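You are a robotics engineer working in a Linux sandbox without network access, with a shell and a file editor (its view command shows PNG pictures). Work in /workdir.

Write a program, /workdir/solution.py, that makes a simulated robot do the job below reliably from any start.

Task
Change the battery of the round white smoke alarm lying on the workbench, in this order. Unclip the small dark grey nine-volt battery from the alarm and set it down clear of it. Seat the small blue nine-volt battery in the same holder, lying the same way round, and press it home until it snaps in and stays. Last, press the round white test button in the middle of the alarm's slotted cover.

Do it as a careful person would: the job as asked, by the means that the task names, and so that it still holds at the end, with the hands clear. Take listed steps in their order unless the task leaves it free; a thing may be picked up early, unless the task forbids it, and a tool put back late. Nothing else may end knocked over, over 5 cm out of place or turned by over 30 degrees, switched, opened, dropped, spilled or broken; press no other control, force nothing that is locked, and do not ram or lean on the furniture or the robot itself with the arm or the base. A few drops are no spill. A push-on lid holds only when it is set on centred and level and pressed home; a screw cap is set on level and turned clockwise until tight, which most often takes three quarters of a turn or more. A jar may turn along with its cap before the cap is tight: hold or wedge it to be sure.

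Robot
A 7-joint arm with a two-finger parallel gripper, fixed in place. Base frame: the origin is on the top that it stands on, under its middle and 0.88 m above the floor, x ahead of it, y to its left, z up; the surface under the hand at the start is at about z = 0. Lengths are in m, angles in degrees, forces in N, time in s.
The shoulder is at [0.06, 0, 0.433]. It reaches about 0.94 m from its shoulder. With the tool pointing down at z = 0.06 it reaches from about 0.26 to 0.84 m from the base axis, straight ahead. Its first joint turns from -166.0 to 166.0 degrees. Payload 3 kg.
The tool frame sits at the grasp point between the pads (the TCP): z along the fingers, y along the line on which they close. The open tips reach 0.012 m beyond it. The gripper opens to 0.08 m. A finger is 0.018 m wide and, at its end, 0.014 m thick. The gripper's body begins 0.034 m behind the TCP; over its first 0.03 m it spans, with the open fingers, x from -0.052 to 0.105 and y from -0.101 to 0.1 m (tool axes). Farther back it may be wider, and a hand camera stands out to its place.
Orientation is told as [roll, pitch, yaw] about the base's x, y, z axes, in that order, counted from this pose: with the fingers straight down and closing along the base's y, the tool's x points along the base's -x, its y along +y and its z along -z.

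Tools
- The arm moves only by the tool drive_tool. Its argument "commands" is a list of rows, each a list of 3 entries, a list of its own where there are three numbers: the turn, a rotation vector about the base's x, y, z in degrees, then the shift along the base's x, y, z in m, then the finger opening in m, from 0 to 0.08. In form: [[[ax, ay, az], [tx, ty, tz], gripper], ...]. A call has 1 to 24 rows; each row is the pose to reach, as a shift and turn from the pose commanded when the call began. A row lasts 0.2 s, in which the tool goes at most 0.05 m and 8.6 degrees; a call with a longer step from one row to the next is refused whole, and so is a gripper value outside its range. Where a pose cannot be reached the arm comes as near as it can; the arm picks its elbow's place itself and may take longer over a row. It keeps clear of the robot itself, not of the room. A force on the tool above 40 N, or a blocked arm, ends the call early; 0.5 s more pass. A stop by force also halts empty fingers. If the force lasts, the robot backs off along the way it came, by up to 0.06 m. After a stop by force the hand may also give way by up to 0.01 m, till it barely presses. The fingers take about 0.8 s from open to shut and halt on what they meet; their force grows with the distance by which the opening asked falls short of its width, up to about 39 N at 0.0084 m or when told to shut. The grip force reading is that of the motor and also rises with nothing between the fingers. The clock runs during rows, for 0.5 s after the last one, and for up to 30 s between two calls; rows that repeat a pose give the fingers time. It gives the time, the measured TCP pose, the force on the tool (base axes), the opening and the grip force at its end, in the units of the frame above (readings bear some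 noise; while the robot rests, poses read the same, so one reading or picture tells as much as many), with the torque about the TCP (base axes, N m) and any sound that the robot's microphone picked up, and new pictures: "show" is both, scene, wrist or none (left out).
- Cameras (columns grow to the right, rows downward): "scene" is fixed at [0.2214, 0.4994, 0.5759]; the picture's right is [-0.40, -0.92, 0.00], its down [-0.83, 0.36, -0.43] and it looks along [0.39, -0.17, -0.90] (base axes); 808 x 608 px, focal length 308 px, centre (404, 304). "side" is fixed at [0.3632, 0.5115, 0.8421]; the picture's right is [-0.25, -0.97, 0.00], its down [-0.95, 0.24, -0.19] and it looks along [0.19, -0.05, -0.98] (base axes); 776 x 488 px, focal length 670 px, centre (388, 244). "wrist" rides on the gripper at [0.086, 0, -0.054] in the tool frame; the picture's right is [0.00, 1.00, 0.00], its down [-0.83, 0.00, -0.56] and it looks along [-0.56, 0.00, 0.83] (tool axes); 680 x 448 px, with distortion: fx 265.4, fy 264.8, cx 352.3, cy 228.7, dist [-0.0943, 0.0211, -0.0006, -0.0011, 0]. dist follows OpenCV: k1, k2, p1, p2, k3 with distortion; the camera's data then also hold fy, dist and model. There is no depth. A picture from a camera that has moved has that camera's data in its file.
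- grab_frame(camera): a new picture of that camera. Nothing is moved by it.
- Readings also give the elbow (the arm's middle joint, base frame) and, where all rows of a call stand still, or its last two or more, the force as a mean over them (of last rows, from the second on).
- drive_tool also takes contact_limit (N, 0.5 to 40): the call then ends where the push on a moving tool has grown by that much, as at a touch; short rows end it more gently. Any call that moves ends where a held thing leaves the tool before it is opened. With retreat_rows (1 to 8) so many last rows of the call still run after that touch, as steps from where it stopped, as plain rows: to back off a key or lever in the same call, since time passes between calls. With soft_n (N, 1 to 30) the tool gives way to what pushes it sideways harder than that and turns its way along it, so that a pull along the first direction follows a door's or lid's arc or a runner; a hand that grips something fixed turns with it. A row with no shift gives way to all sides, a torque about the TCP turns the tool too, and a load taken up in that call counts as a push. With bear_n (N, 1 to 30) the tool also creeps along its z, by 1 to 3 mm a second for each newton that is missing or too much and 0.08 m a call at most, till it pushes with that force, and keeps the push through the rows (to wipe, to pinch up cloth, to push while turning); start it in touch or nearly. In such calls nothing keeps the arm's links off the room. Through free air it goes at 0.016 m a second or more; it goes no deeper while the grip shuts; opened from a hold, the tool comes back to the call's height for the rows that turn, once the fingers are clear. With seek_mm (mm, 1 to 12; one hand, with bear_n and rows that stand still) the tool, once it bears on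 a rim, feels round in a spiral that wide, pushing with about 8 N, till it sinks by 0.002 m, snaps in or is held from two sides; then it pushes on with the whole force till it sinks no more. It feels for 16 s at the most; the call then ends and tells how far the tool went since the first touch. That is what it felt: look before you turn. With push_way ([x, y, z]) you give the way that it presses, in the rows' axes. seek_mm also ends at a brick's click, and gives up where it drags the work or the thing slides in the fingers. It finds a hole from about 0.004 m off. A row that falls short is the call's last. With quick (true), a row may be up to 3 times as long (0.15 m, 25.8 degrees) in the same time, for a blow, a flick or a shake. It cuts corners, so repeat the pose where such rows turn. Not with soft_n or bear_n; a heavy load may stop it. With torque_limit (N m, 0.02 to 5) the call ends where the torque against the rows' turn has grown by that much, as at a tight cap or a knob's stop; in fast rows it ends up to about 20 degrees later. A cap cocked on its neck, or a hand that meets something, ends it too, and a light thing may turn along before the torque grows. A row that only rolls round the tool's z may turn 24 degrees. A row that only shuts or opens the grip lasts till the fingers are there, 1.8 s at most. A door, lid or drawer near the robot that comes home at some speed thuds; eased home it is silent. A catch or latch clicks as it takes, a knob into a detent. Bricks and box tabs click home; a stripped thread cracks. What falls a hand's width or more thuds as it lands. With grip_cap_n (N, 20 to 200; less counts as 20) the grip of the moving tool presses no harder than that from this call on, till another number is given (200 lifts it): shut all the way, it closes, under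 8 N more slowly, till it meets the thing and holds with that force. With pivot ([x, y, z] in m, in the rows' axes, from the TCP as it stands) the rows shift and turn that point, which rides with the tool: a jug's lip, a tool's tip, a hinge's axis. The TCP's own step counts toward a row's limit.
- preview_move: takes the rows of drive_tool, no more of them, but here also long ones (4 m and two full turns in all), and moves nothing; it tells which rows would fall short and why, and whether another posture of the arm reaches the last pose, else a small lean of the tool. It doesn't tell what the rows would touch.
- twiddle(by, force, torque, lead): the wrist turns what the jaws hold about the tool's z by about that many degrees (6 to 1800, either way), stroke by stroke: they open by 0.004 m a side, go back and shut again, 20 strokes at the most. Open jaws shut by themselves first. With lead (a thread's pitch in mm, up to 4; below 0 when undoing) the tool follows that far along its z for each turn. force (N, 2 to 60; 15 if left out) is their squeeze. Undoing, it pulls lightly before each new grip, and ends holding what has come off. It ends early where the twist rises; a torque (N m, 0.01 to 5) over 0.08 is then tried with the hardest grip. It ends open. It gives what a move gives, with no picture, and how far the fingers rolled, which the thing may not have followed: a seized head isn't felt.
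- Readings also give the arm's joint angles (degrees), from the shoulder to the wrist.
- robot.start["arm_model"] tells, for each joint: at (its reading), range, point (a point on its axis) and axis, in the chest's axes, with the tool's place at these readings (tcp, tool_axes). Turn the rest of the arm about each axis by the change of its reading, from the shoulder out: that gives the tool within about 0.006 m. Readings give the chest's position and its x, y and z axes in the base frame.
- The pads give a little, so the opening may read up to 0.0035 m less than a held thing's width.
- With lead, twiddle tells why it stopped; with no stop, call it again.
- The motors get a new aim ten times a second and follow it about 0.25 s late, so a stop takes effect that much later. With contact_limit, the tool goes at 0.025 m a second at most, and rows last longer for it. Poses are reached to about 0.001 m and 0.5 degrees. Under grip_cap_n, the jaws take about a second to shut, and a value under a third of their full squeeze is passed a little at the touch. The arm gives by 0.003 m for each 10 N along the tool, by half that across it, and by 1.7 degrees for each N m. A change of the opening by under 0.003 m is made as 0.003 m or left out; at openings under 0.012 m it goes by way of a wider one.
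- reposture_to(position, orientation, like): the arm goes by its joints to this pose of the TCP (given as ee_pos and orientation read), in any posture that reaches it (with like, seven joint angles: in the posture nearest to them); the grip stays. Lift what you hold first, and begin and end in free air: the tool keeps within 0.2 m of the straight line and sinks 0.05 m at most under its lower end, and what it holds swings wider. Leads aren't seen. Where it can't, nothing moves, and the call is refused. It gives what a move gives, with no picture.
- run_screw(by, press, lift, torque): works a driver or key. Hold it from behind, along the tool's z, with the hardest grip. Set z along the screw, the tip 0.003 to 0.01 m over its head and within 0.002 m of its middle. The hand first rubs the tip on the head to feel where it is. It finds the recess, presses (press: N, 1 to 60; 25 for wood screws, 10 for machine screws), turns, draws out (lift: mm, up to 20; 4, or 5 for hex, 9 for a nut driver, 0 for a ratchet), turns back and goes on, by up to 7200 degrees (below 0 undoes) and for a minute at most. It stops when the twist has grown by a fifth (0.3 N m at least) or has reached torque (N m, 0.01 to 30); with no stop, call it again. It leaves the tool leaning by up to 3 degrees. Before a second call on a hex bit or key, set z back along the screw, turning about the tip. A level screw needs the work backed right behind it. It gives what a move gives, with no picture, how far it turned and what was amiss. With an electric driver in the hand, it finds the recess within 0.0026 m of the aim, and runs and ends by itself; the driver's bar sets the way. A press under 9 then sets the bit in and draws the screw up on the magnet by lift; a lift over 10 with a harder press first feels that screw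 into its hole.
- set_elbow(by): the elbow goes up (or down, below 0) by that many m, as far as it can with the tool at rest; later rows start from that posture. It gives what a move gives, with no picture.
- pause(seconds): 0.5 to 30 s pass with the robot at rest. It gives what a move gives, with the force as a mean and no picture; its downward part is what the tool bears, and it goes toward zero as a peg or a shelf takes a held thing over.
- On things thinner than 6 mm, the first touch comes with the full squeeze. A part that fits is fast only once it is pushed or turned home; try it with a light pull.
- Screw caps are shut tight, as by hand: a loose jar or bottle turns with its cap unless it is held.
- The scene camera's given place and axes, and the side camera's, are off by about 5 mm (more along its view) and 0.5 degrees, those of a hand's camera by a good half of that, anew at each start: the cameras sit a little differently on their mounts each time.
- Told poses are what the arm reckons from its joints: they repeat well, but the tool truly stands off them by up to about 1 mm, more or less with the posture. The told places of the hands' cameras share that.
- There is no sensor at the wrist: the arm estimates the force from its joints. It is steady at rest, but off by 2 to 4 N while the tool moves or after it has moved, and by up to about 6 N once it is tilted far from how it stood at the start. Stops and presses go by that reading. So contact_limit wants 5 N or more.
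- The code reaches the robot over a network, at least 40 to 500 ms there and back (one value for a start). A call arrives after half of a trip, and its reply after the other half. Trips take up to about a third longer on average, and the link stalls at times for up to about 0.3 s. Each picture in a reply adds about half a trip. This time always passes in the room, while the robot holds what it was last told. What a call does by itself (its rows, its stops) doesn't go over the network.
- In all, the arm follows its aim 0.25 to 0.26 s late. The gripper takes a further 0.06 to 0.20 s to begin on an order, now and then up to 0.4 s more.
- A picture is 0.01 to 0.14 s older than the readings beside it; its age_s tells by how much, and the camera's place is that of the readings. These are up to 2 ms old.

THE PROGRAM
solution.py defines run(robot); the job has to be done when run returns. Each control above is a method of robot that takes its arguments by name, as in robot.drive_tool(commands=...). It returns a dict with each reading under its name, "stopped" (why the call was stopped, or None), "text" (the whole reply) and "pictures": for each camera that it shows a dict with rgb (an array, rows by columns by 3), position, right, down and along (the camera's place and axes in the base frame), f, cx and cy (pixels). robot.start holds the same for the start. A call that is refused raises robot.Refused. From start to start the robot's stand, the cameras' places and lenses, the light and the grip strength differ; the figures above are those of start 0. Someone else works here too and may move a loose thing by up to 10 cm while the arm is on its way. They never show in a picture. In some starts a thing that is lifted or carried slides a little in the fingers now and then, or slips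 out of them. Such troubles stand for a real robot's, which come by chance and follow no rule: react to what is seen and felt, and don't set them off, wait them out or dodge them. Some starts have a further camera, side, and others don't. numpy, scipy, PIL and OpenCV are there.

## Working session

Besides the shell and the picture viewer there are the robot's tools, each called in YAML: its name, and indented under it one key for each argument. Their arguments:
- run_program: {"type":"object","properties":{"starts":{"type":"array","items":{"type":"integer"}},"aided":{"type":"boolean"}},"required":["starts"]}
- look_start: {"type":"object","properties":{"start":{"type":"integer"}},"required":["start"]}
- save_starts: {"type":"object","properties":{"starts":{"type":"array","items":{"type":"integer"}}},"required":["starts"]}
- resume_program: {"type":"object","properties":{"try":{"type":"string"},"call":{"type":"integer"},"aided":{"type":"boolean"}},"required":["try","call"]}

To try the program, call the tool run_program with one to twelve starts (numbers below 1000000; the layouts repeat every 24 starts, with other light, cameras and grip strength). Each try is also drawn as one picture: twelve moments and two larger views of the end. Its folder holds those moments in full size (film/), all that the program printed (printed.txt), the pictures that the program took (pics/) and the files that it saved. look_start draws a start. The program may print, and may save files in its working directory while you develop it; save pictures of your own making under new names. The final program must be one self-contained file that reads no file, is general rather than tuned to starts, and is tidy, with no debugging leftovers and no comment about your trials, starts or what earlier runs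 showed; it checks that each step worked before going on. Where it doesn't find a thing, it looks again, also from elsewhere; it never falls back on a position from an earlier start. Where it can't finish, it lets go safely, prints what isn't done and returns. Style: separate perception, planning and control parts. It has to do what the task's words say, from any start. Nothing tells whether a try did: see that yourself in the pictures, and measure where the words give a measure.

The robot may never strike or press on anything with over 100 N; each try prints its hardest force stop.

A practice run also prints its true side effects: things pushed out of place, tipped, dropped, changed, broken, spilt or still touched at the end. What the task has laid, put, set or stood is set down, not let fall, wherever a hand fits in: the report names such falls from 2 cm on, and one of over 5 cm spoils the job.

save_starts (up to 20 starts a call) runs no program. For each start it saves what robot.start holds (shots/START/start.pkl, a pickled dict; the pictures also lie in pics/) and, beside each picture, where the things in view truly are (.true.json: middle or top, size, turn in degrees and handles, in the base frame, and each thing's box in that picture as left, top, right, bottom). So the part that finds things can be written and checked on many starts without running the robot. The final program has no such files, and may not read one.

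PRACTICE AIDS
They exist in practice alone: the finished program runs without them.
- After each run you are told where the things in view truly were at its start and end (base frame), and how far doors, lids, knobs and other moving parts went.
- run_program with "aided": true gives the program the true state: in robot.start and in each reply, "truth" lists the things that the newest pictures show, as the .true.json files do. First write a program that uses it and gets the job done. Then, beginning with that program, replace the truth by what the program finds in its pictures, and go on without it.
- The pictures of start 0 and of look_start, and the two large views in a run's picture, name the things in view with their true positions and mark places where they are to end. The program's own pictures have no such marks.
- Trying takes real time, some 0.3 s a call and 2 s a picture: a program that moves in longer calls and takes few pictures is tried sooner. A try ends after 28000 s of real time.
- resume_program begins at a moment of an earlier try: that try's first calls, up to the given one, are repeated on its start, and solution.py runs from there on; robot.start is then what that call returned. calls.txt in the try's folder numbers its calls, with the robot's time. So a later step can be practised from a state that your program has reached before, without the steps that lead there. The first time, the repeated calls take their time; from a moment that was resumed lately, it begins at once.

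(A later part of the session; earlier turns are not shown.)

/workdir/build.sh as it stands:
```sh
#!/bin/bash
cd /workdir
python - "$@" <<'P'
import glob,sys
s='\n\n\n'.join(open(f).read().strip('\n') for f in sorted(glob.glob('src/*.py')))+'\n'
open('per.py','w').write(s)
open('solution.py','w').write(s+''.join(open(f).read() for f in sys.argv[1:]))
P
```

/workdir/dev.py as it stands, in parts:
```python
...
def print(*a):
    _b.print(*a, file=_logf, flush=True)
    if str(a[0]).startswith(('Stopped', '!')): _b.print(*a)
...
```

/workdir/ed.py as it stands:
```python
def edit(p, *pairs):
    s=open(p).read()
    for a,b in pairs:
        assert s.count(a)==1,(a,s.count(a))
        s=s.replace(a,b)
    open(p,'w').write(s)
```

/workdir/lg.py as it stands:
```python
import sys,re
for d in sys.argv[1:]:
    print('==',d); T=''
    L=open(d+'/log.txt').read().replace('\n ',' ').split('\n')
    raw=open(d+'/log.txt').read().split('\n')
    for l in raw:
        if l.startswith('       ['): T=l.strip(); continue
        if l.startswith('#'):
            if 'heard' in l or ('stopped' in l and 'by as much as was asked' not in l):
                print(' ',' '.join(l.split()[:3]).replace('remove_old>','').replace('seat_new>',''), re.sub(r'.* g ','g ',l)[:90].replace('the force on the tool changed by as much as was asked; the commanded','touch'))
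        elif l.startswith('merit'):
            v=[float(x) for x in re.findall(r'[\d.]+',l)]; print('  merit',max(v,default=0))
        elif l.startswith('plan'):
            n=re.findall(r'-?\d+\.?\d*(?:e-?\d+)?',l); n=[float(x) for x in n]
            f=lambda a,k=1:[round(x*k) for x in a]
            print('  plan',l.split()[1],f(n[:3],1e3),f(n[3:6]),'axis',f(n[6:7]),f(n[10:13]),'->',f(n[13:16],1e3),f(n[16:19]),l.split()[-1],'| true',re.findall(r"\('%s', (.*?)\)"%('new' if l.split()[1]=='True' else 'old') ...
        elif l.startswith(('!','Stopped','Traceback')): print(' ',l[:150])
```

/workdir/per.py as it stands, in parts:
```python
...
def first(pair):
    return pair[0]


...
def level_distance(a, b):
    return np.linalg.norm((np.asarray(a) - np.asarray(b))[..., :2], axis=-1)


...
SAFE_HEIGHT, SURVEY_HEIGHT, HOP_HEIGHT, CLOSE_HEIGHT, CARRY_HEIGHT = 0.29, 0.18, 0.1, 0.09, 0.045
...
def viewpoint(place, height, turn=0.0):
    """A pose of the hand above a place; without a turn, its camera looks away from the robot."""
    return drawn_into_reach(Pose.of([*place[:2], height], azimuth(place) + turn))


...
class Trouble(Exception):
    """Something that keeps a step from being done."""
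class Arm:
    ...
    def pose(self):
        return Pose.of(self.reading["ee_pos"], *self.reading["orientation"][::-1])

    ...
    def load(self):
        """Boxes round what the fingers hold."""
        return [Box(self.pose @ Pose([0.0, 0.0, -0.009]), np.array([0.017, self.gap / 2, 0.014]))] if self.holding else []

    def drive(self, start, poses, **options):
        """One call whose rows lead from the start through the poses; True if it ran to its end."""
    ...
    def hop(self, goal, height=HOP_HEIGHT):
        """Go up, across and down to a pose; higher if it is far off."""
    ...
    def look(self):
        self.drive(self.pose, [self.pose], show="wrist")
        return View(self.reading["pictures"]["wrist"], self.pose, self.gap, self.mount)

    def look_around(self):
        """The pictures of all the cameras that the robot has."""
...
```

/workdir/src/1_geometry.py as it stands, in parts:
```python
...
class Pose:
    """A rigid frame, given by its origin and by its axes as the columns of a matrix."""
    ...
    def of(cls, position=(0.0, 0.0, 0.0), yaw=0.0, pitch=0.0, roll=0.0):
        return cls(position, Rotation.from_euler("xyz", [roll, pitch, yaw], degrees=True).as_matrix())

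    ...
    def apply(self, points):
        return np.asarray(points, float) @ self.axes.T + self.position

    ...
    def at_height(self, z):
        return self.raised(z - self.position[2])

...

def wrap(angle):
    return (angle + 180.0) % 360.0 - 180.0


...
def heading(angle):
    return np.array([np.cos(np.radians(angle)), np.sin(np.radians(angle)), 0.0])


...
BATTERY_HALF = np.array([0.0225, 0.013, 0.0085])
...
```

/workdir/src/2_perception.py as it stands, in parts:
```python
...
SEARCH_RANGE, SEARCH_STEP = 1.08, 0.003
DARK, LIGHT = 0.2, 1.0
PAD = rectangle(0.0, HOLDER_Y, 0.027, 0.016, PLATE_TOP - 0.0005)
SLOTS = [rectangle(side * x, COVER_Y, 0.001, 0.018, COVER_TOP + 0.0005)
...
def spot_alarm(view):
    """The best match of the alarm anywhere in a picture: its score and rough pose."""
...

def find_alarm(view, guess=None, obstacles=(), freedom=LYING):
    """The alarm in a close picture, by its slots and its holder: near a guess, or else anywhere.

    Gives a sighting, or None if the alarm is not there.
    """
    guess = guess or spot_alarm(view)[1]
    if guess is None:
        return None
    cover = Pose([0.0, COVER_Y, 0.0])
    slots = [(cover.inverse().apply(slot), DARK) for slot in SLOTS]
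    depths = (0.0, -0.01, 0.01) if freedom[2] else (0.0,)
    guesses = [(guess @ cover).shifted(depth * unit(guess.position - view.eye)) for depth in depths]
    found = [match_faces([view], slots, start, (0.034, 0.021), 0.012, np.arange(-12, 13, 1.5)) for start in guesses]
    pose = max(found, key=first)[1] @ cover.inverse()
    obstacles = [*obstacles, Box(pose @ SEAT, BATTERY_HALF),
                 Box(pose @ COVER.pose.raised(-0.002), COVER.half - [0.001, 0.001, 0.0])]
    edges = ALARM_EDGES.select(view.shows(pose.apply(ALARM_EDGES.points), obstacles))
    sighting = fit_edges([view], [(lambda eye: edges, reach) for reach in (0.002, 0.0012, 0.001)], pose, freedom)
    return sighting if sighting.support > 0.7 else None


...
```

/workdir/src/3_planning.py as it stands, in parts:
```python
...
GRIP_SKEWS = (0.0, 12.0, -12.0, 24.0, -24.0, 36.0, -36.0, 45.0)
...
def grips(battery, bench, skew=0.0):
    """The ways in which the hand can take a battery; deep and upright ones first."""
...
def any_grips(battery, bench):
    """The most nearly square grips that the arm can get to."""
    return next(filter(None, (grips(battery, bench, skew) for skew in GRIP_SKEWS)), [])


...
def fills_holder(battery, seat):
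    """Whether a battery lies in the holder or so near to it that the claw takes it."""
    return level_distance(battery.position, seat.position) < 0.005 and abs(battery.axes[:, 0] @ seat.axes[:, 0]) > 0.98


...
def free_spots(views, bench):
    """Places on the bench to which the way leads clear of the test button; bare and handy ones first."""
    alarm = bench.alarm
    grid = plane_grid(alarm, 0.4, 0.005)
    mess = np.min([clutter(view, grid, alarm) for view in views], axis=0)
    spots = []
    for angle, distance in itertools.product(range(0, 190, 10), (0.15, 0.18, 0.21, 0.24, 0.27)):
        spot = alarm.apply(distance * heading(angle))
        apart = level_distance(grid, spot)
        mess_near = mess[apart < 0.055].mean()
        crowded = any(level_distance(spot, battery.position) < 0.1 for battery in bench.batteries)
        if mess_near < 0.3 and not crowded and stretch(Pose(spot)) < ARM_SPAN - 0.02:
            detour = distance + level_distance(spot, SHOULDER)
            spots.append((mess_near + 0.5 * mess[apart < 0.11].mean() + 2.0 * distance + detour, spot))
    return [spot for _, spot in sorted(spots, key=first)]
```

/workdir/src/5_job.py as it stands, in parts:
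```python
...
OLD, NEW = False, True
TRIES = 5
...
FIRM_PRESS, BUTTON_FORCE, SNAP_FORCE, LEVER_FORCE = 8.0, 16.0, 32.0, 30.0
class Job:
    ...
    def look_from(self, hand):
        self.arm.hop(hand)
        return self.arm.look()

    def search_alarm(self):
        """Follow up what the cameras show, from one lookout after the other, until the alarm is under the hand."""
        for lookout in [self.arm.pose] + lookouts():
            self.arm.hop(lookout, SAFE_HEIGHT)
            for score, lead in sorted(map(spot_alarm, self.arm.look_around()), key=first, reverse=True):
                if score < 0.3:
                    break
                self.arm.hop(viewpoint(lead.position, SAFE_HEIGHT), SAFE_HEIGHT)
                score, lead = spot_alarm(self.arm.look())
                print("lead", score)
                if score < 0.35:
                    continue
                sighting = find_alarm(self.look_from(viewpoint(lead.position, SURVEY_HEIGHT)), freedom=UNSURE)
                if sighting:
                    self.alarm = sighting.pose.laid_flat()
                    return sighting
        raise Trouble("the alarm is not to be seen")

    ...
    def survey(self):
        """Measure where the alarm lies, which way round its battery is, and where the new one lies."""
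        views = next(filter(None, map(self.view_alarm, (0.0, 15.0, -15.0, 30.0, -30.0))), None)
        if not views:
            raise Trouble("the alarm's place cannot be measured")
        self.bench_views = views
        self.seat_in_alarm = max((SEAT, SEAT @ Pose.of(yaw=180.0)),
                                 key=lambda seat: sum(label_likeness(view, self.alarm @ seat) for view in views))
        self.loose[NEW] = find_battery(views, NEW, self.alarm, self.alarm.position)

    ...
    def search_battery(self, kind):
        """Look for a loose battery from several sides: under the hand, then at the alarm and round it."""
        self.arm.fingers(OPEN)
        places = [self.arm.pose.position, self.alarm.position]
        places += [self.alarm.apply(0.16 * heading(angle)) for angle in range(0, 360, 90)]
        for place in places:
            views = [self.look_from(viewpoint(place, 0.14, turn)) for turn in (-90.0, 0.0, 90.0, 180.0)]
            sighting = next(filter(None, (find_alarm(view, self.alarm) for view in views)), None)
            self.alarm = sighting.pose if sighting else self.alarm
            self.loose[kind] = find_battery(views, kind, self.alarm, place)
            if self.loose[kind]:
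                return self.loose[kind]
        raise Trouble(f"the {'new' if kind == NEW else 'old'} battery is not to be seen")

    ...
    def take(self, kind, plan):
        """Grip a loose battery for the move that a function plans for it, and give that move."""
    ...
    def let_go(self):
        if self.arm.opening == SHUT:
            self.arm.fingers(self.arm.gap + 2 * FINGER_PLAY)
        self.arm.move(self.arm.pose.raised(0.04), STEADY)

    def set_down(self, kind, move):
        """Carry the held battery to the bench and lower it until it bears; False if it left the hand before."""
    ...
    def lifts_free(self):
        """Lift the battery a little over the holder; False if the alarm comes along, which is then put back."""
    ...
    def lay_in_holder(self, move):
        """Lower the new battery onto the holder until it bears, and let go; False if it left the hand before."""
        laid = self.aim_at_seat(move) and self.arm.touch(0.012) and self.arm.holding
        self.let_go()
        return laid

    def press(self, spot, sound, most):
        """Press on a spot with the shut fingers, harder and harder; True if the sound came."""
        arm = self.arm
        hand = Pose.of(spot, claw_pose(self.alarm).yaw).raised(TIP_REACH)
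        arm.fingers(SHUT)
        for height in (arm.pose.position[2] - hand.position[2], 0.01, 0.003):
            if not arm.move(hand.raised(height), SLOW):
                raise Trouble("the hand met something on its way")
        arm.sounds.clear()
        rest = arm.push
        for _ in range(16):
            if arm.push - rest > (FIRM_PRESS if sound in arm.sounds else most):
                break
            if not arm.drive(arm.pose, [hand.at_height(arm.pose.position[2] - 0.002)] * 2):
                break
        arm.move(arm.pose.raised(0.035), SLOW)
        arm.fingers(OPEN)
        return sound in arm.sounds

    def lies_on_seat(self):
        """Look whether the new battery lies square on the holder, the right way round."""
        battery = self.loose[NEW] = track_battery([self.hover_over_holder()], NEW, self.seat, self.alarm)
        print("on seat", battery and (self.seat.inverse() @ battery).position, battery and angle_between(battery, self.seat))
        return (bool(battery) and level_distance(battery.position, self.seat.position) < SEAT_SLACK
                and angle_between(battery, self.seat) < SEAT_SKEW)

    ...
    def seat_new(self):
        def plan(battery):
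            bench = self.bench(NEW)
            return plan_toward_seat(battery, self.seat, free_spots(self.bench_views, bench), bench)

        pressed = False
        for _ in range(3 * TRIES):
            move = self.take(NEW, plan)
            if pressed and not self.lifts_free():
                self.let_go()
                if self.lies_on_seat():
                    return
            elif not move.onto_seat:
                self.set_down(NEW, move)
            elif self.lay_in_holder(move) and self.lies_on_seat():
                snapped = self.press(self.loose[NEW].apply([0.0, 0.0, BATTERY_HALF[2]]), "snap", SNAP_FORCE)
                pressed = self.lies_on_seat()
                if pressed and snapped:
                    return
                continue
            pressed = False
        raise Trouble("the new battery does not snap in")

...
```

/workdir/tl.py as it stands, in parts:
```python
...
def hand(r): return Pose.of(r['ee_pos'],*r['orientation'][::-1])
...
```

```bash
cd /workdir && python - <<'P'
from ed import edit
edit('src/2_perception.py',("def find_alarm(view",'''def alarm_leads(views):
    """Places at which the views seem to show the alarm; those that several agree on first."""
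    spots = [(score, pose.position) for score, pose in map(spot_alarm, views) if score > LEAST_LIKENESS]
    backed = [(score + sum(more for more, other in spots if level_distance(other, place) < 0.04), place)
              for score, place in spots]
    return [place for _, place in sorted(backed, key=first, reverse=True)]


def find_alarm(view'''),
("DARK, LIGHT = 0.2, 1.0\n","LEAST_LIKENESS = 0.33\nDARK, LIGHT = 0.2, 1.0\n"))
s=open('src/5_job.py').read()
a=s[s.index("            for score, lead in sorted(map(spot_alarm"):s.index("                sighting = find_alarm(self.look_from(viewpoint(lead")]
b='''            for place in alarm_leads(self.arm.look_around()):
                self.arm.hop(viewpoint(place, SAFE_HEIGHT), SAFE_HEIGHT)
                score, lead = spot_alarm(self.arm.look())
                print("lead", score)
                if score < LEAST_LIKENESS:
                    continue
'''
edit('src/5_job.py',(a,b))
P
./build.sh dev.py
python - <<'P'
import glob,pickle,numpy as np,collections
for d in sorted(glob.glob('runs/01[2-9]_*')):
    P=collections.defaultdict(list)
    for f in sorted(glob.glob(d+'/r*.pkl')):
        for t in pickle.load(open(f,'rb')).get('truth') or []:
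            if 'centre' in t: P[t['name']].append(t['centre'])
    for n,p in P.items():
        p=np.array(p); r=np.ptp(p,axis=0).max()
        if r>0.012 and 'volt' not in n and n not in('battery pack','cup hinge'): print(d,n,r)
    p=np.array(P.get('new nine volt battery',[[0,0,0]])); k=np.flatnonzero(np.abs(p-p[0]).max(1)>0.002)
    if len(k) and p[k[0],2]<0.015 and '019' in d: print(d,'blue',p[0],p[k[0]])
P
```

```text
(no output)
```

```bash
cd /workdir && python - <<'P'
from ed import edit
s=open('src/5_job.py').read()
a=s[s.index("        pressed = False\n        for _"):s.index('        raise Trouble("the new battery does not snap in")')]
b='''        for _ in range(3 * TRIES):
            move = self.take(NEW, plan)
            if fills_holder(move.grip.hand @ move.grip.held, self.seat) and not self.lifts_free():
                self.let_go()
                if self.lies_on_seat():
                    return
            elif not move.onto_seat:
                self.set_down(NEW, move)
            elif self.lay_in_holder(move) and self.lies_on_seat():
                snapped = self.press(self.loose[NEW].apply([0.0, 0.0, BATTERY_HALF[2]]), "snap", SNAP_FORCE)
                if self.lies_on_seat() and snapped:
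                    return
'''
edit('src/5_job.py',(a,b),
("""            sighting = next(filter(None, (find_alarm(view, self.alarm) for view in views)), None)
""","""            sighting = first_found(find_alarm(view, guess) for guess in (self.alarm, None) for view in views)
"""),
("next(filter(None, map(self.view_alarm, (0.0, 15.0, -15.0, 30.0, -30.0))), None)","first_found(map(self.view_alarm, (0.0, 15.0, -15.0, 30.0, -30.0)))"),
("""            if arm.push - rest > (FIRM_PRESS if sound in arm.sounds else most):
                break
            if not arm.drive(arm.pose, [hand.at_height(arm.pose.position[2] - 0.002)] * 2):
                break
""","""            enough = arm.push - rest > (FIRM_PRESS if sound in arm.sounds else most)
            missed = arm.pose.position[2] < hand.position[2] - 0.005
            if enough or missed or not arm.drive(arm.pose, [hand.at_height(arm.pose.position[2] - 0.002)] * 2):
                break
"""))
edit('src/1_geometry.py',("def wrap(angle):",'''def first_found(attempts):
    return next(filter(None, attempts), None)


def wrap(angle):'''))
edit('src/3_planning.py',("next(filter(None, (grips(battery, bench, skew) for skew in GRIP_SKEWS)), [])","first_found(grips(battery, bench, skew) for skew in GRIP_SKEWS) or []"),
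("mess_near < 0.3","mess_near < 0.5"))
P
cat > exp_move.py <<'E'

import random as _random
def _wrapm(name, before):
    f = getattr(Job, name)
    def g(self, *a, **k):
        key = '_did_' + name
        if not hasattr(self, key):
            setattr(self, key, 1)
            rnd = _random.Random(int(1e4 * sum(self.arm.robot.start['ee_pos'])) + len(name))
            before(self, rnd)
        return f(self, *a, **k)
    setattr(Job, name, g)
def _alarm(self, rnd):
    d, a, y = rnd.uniform(0.02, 0.1), rnd.uniform(130, 320), rnd.uniform(-25, 25)
    self.alarm = Pose.of(self.alarm.position + d * heading(a), self.alarm.yaw + y)
    print('!alarm belief off', round(d, 3), round(a), round(y))
def _both(self, rnd):
    _alarm(self, rnd)
    d, a, y = rnd.uniform(0.01, 0.1), rnd.choice([rnd.uniform(120, 150), rnd.uniform(290, 320)]), rnd.uniform(-15, 15)
    self.loose[NEW] = Pose.of(self.loose[NEW].position + d * heading(a), self.loose[NEW].yaw + y)
    print('!blue belief off', round(d, 3), round(a), round(y))
_wrapm('remove_old', _both); _wrapm('aim_at_seat', _alarm); _wrapm('test_alarm', _alarm)
E
./build.sh dev.py exp_move.py
```

```text
(no output)
```

run_program:
  starts: [20,6,4,13]
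  aided: true

```text
start 20: the program ran to its end; ended at 247 s after 131 calls; force stops 0; side effects: none; picture: runs/020_start20/film.png
truly, at the start (base frame, m): smoke alarm middle [0.467, 0.509, 0.017], turned -135.0 degrees; smoke alarm test key middle [0.448, 0.528, 0.036], slid to -0.0 (shut 0.0, open 0.002); cup hinge middle [0.558, 0.113, 0.01], turned -105.0 degrees; hanging cleat middle [0.382, 0.141, 0.019], turned -132.0 degrees; cordless drill chuck middle [0.449, -0.05, 0.19], turned to 0.0 degrees (shut 0.0, open 360.0); cordless drill trigger middle [0.489, -0.069, 0.145], slid to -0.0 (shut 0.0, open 0.008); cordless drill middle [0.529, -0.087, 0.141], turned 155.0 degrees; battery pack middle [0.717, 0.307, 0.031], turned -135.0 degrees; old nine volt battery middle [0.485, 0.491, 0.031], turned -135.0 degrees; battery pack middle [0.518, -0.082, 0.031], turned 155.0 degrees; cup hinge middle [0.724, -0.024, 0.01], turned -35.0 degrees; battery charger plug middle [0.868, -0.034, 0.195], turned -135.0 degrees
truly, at the end (base frame, m): smoke alarm middle [0.466, 0.508, 0.017], turned -135.0 degrees; smoke alarm test key middle [0.447, 0.526, 0.036], slid to -0.0 (shut 0.0, open 0.002); new nine volt battery middle [0.485, 0.49, 0.031], turned -135.0 degrees; old nine volt battery middle [0.362, 0.404, 0.009], turned -135.0 degrees; battery pack middle [0.717, 0.307, 0.031], turned -135.0 degrees; outlet tester middle [0.764, 0.58, 0.011], turned -135.0 degrees; safety goggles middle [0.679, 0.75, 0.037], turned -115.0 degrees; hanging cleat middle [0.382, 0.141, 0.019], turned -132.0 degrees; cup hinge middle [0.558, 0.113, 0.01], turned -105.0 degrees
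truly, parts that move: smoke alarm test key slides from 0 (shut) to 2 (open) mm: -0 at the start, -0 to 2 on the way, -0 at the end; cordless drill chuck turns from 0 (shut) to 360 (open) degrees: 0 at the start, 0 to 0 on the way, 0 at the end; cordless drill trigger slides from 0 (shut) to 8 (open) mm: -0 at the start, -0 to -0 on the way, -0 at the end
!alarm belief off 0.057 257 -18
!blue belief off 0.034 124 10
!alarm belief off 0.052 187 6
!alarm belief off 0.057 257 -18

start 6: the program ran to its end; ended at 135 s after 86 calls; force stops 0; side effects: new battery tipped; picture: runs/020_start6/film.png
truly, at the start (base frame, m): smoke alarm middle [0.537, 0.509, 0.017], turned -135.0 degrees; smoke alarm test key middle [0.519, 0.528, 0.036], slid to -0.0 (shut 0.0, open 0.002); old nine volt battery middle [0.556, 0.491, 0.031], turned -135.0 degrees; hanging cleat middle [0.453, 0.141, 0.019], turned -132.0 degrees
truly, at the end (base frame, m): smoke alarm middle [0.538, 0.509, 0.017], turned -135.0 degrees; smoke alarm test key middle [0.52, 0.527, 0.036], slid to -0.0 (shut 0.0, open 0.002); cordless drill direction switch middle [0.586, -0.074, 0.226], slid to 0.0 (shut 0.0, open 0.013); cordless drill middle [0.599, -0.087, 0.141], turned 155.0 degrees; cordless drill chuck middle [0.519, -0.05, 0.19], turned to 0.0 degrees (shut 0.0, open 360.0); cordless drill trigger middle [0.56, -0.069, 0.145], slid to -0.0 (shut 0.0, open 0.008); battery pack middle [0.589, -0.082, 0.031], turned 155.0 degrees; new nine volt battery middle [0.774, -0.121, 0.013], turned -83.0 degrees; battery charger plug middle [0.939, -0.034, 0.195], turned -135.0 degrees; cup hinge middle [0.795, -0.024, 0.01], turned -35.0 degrees; cup hinge middle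 [0.629, 0.113, 0.01], turned -105.0 degrees; hanging cleat middle [0.453, 0.141, 0.019], turned -132.0 degrees; battery charger cord middle [0.955, 0.019, 0.053]; wood screws box middle [0.467, -0.325, 0.024], turned -127.0 degrees
truly, parts that move: smoke alarm test key slides from 0 (shut) to 2 (open) mm: -0 at the start, -0 to -0 on the way, -0 at the end; cordless drill chuck turns from 0 (shut) to 360 (open) degrees: 0 at the start, 0 to 0 on the way, 0 at the end; cordless drill trigger slides from 0 (shut) to 8 (open) mm: -0 at the start, -0 to -0 on the way, -0 at the end; cordless drill direction switch slides from 0 (shut) to 13 (open) mm: 0 at the start, 0 to 0 on the way, 0 at the end
!alarm belief off 0.051 283 -13
!blue belief off 0.044 139 -14
!alarm belief off 0.077 175 -25
Stopped because the hand met something on its way. Not done: seating the new battery, pressing the test button.

start 4: the program ran to its end; ended at 234 s after 139 calls; force stops 0; side effects: none; picture: runs/020_start4/film.png
truly, at the start (base frame, m): smoke alarm middle [0.502, 0.544, 0.017], turned -135.0 degrees; smoke alarm test key middle [0.484, 0.563, 0.036], slid to -0.0 (shut 0.0, open 0.002); hanging cleat middle [0.417, 0.177, 0.019], turned -132.0 degrees
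truly, at the end (base frame, m): smoke alarm middle [0.498, 0.542, 0.017], turned -135.0 degrees; smoke alarm test key middle [0.48, 0.561, 0.036], slid to -0.0 (shut 0.0, open 0.002); new nine volt battery middle [0.517, 0.524, 0.031], turned -135.0 degrees; old nine volt battery middle [0.395, 0.436, 0.009], turned -134.0 degrees; battery pack middle [0.752, 0.342, 0.031], turned -135.0 degrees; outlet tester middle [0.799, 0.615, 0.011], turned -135.0 degrees; safety goggles middle [0.714, 0.785, 0.037], turned -115.0 degrees; hanging cleat middle [0.417, 0.177, 0.019], turned -132.0 degrees; cup hinge middle [0.593, 0.148, 0.01], turned -105.0 degrees
truly, parts that move: smoke alarm test key slides from 0 (shut) to 2 (open) mm: -0 at the start, -0 to 2 on the way, -0 at the end; cordless drill chuck turns from 0 (shut) to 360 (open) degrees: 0 at the start, 0 to 0 on the way, 0 at the end
!alarm belief off 0.1 263 -8
!blue belief off 0.026 149 0
!alarm belief off 0.067 243 16
!alarm belief off 0.1 263 -8

start 13: the program ran to its end; ended at 275 s after 167 calls; force stops 0; side effects: none; picture: runs/020_start13/film.png
truly, at the start (base frame, m): smoke alarm middle [0.502, 0.544, 0.017], turned -135.0 degrees; smoke alarm test key middle [0.484, 0.563, 0.036], slid to -0.0 (shut 0.0, open 0.002)
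truly, at the end (base frame, m): smoke alarm middle [0.499, 0.542, 0.017], turned -136.0 degrees; smoke alarm test key middle [0.481, 0.561, 0.036], slid to -0.0 (shut 0.0, open 0.002); new nine volt battery middle [0.518, 0.524, 0.031], turned -135.0 degrees; old nine volt battery middle [0.396, 0.44, 0.009], turned -135.0 degrees; battery pack middle [0.752, 0.342, 0.031], turned -135.0 degrees; outlet tester middle [0.799, 0.615, 0.011], turned -135.0 degrees; safety goggles middle [0.714, 0.785, 0.037], turned -115.0 degrees; hanging cleat middle [0.417, 0.177, 0.019], turned -132.0 degrees; cup hinge middle [0.593, 0.148, 0.01], turned -105.0 degrees
truly, parts that move: smoke alarm test key slides from 0 (shut) to 2 (open) mm: -0 at the start, -0 to 2 on the way, -0 at the end; cordless drill chuck turns from 0 (shut) to 360 (open) degrees: 0 at the start, 0 to 0 on the way, 0 at the end
!alarm belief off 0.099 281 -14
!blue belief off 0.036 138 7
!alarm belief off 0.031 154 -24
!alarm belief off 0.099 281 -14
```

```bash
cd /workdir && awk '/!alarm belief off 0.077/{p=1} p' runs/020_start6/log.txt | grep -v '^       \[' | sed 's/seat_new>lay_in_holder>g>aim_at_seat>//' | cut -c1-200; python lg.py runs/020_start13
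```

```text
!alarm belief off 0.077 175 -25
#68 99.9 carry>move [0.591, 0.6203, 0.061] [0.0, 20.0, -135.0] F [0.1, 0.8, -0.6] g 0.0444  
#69 101.9 carry>move [0.5577, 0.4887, 0.0623] [0.0, -0.2, -134.9] F [-0.2, 0.7, -0.6] g 0.0444  
#70 106.5 carry>move [0.5583, 0.4892, 0.062] [0.2, -0.1, 66.5] F [-0.3, 1.0, -0.4] g 0.0444  
#71 110.0 carry>move [0.5578, 0.4901, 0.0614] [-0.1, 0.0, -44.7] F [0.3, -0.2, -0.1] g 0.0444  
#72 111.1 carry>move [0.5584, 0.4891, 0.0626] [-0.2, 20.0, -45.4] F [1.2, 1.0, 0.0] g 0.0444  
#73 112.0 hover>look_from>hop>rise>move [0.5583, 0.4888, 0.0998] [-0.2, 20.0, -45.4] F [0.3, 1.0, -0.4] g 0.0444  
#74 113.4 hover>look_from>hop>move [0.471, 0.49, 0.1001] [0.2, 20.3, -69.6] F [1.1, 1.8, 0.6] g 0.0444  
#75 114.4 hover>look_from>hop>move [0.4707, 0.4889, 0.0616] [0.0, 19.9, -70.1] F [-0.7, 1.1, 0.7] g 0.0444  
#76 115.1 hover>look_from>look [0.4704, 0.4887, 0.0616] [0.0, 19.8, -70.1] F [-0.4, 1.3, 0.6] g 0.0444  
#77 116.6 hover>search_alarm>look_around>look [0.4705, 0.4887, 0.0616] [0.0, 19.8, -70.1] F [-0.4, 1.4, 0.6] g 0.0444  
#78 None hover>search_alarm>look_around None None F None g None  {'taken': ''}
#79 None hover>search_alarm>look_around None None F None g None  {'taken': ''}
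#80 120.0 hover>search_alarm>hop>rise>move [0.4706, 0.4884, 0.29] [-0.1, 19.8, -70.1] F [0.9, 0.7, -1.4] g 0.0444  
#81 124.8 hover>search_alarm>hop>move [0.6396, -0.0686, 0.2901] [-0.1, 7.1, -43.9] F [0.9, -1.2, -0.2] g 0.0444 stopped in row 17: the arm was blocked (hand on something outside); the commanded pose i
Stopped because the hand met something on its way. Not done: seating the new battery, pressing the test button.
#82 129.3 withdraw>touch>move [0.6399, -0.0686, 0.2499] [-0.1, 7.1, -43.9] F [0.0, 0.8, 2.3] g 0.0444  {'hardest press of base, trunk or arm so far': '47 N'}
#83 132.0 withdraw>touch>move [0.6405, -0.068, 0.2361] [-0.1, 7.1, -43.9] F [0.6, 0.0, 2.0] g 0.0444 stopped in row 10: the force on the tool changed by as much as was asked; the commanded po {'hardes
#84 133.1 withdraw>let_go>fingers [0.6392, -0.068, 0.236] [-0.1, 7.1, -43.9] F [0.7, 0.1, 1.1] g 0.0604  {'heard': 'thud', 'hardest press of base, trunk or arm so far': '47 N'}
#85 134.1 withdraw>let_go>move [0.6393, -0.0687, 0.276] [-0.1, 7.1, -43.9] F [-0.2, 0.3, -0.2] g 0.0604  {'hardest press of base, trunk or arm so far': '47 N'}
#86 135.4 withdraw>fingers [0.6393, -0.0688, 0.2758] [-0.1, 7.1, -43.9] F [-0.2, 0.1, -0.2] g 0.0801  {'hardest press of base, trunk or arm so far': '47 N'}
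== runs/020_start13
  merit 0.92
  !alarm belief off 0.099 281 -14
  !blue belief off 0.036 138 7
  #39 67.9 g>unclip g 0.0441  {'heard': 'pop'}
  plan True [534, 681, 8] [0, 0, 142] axis [0] [0, 28, -116] -> [622, 462, 17] [0, 28, 129] False) | true ['[0.559, 0.657, 0.009], 135.0, 0']
  merit 0.85
  plan True [560, 657, 8] [0, 0, 135] axis [0] [0, 24, -135] -> [523, 524, 40] [0, 24, -46] True) | true ['[0.559, 0.657, 0.009], 135.0, 0']
  !alarm belief off 0.031 154 -24
  #77 131.8 lay_in_holder>g>aim_at_seat>carry>move g 0.0071 stopped in row 7: the held thing left the tool; the commanded pose is now the mea
  merit 0.91
  plan True [541, 574, 36] [33, 0, 131] axis [0] [0, 0, -139] -> [625, 458, 15] [0, 0, -139] False) | true ['[0.54, 0.574, 0.036], 131.0, 31']
  plan True [624, 456, 8] [0, 0, 130] axis [0] [0, 0, -140] -> [521, 526, 38] [0, 0, -45] True) | true ['[0.624, 0.457, 0.009], 130.0, 0']
  #133 223.9 press g 0.0  {'heard': 'snap'}
  !alarm belief off 0.099 281 -14
  #158 262.7 g>test_alarm>press g 0.0  {'heard': 'click'}
```

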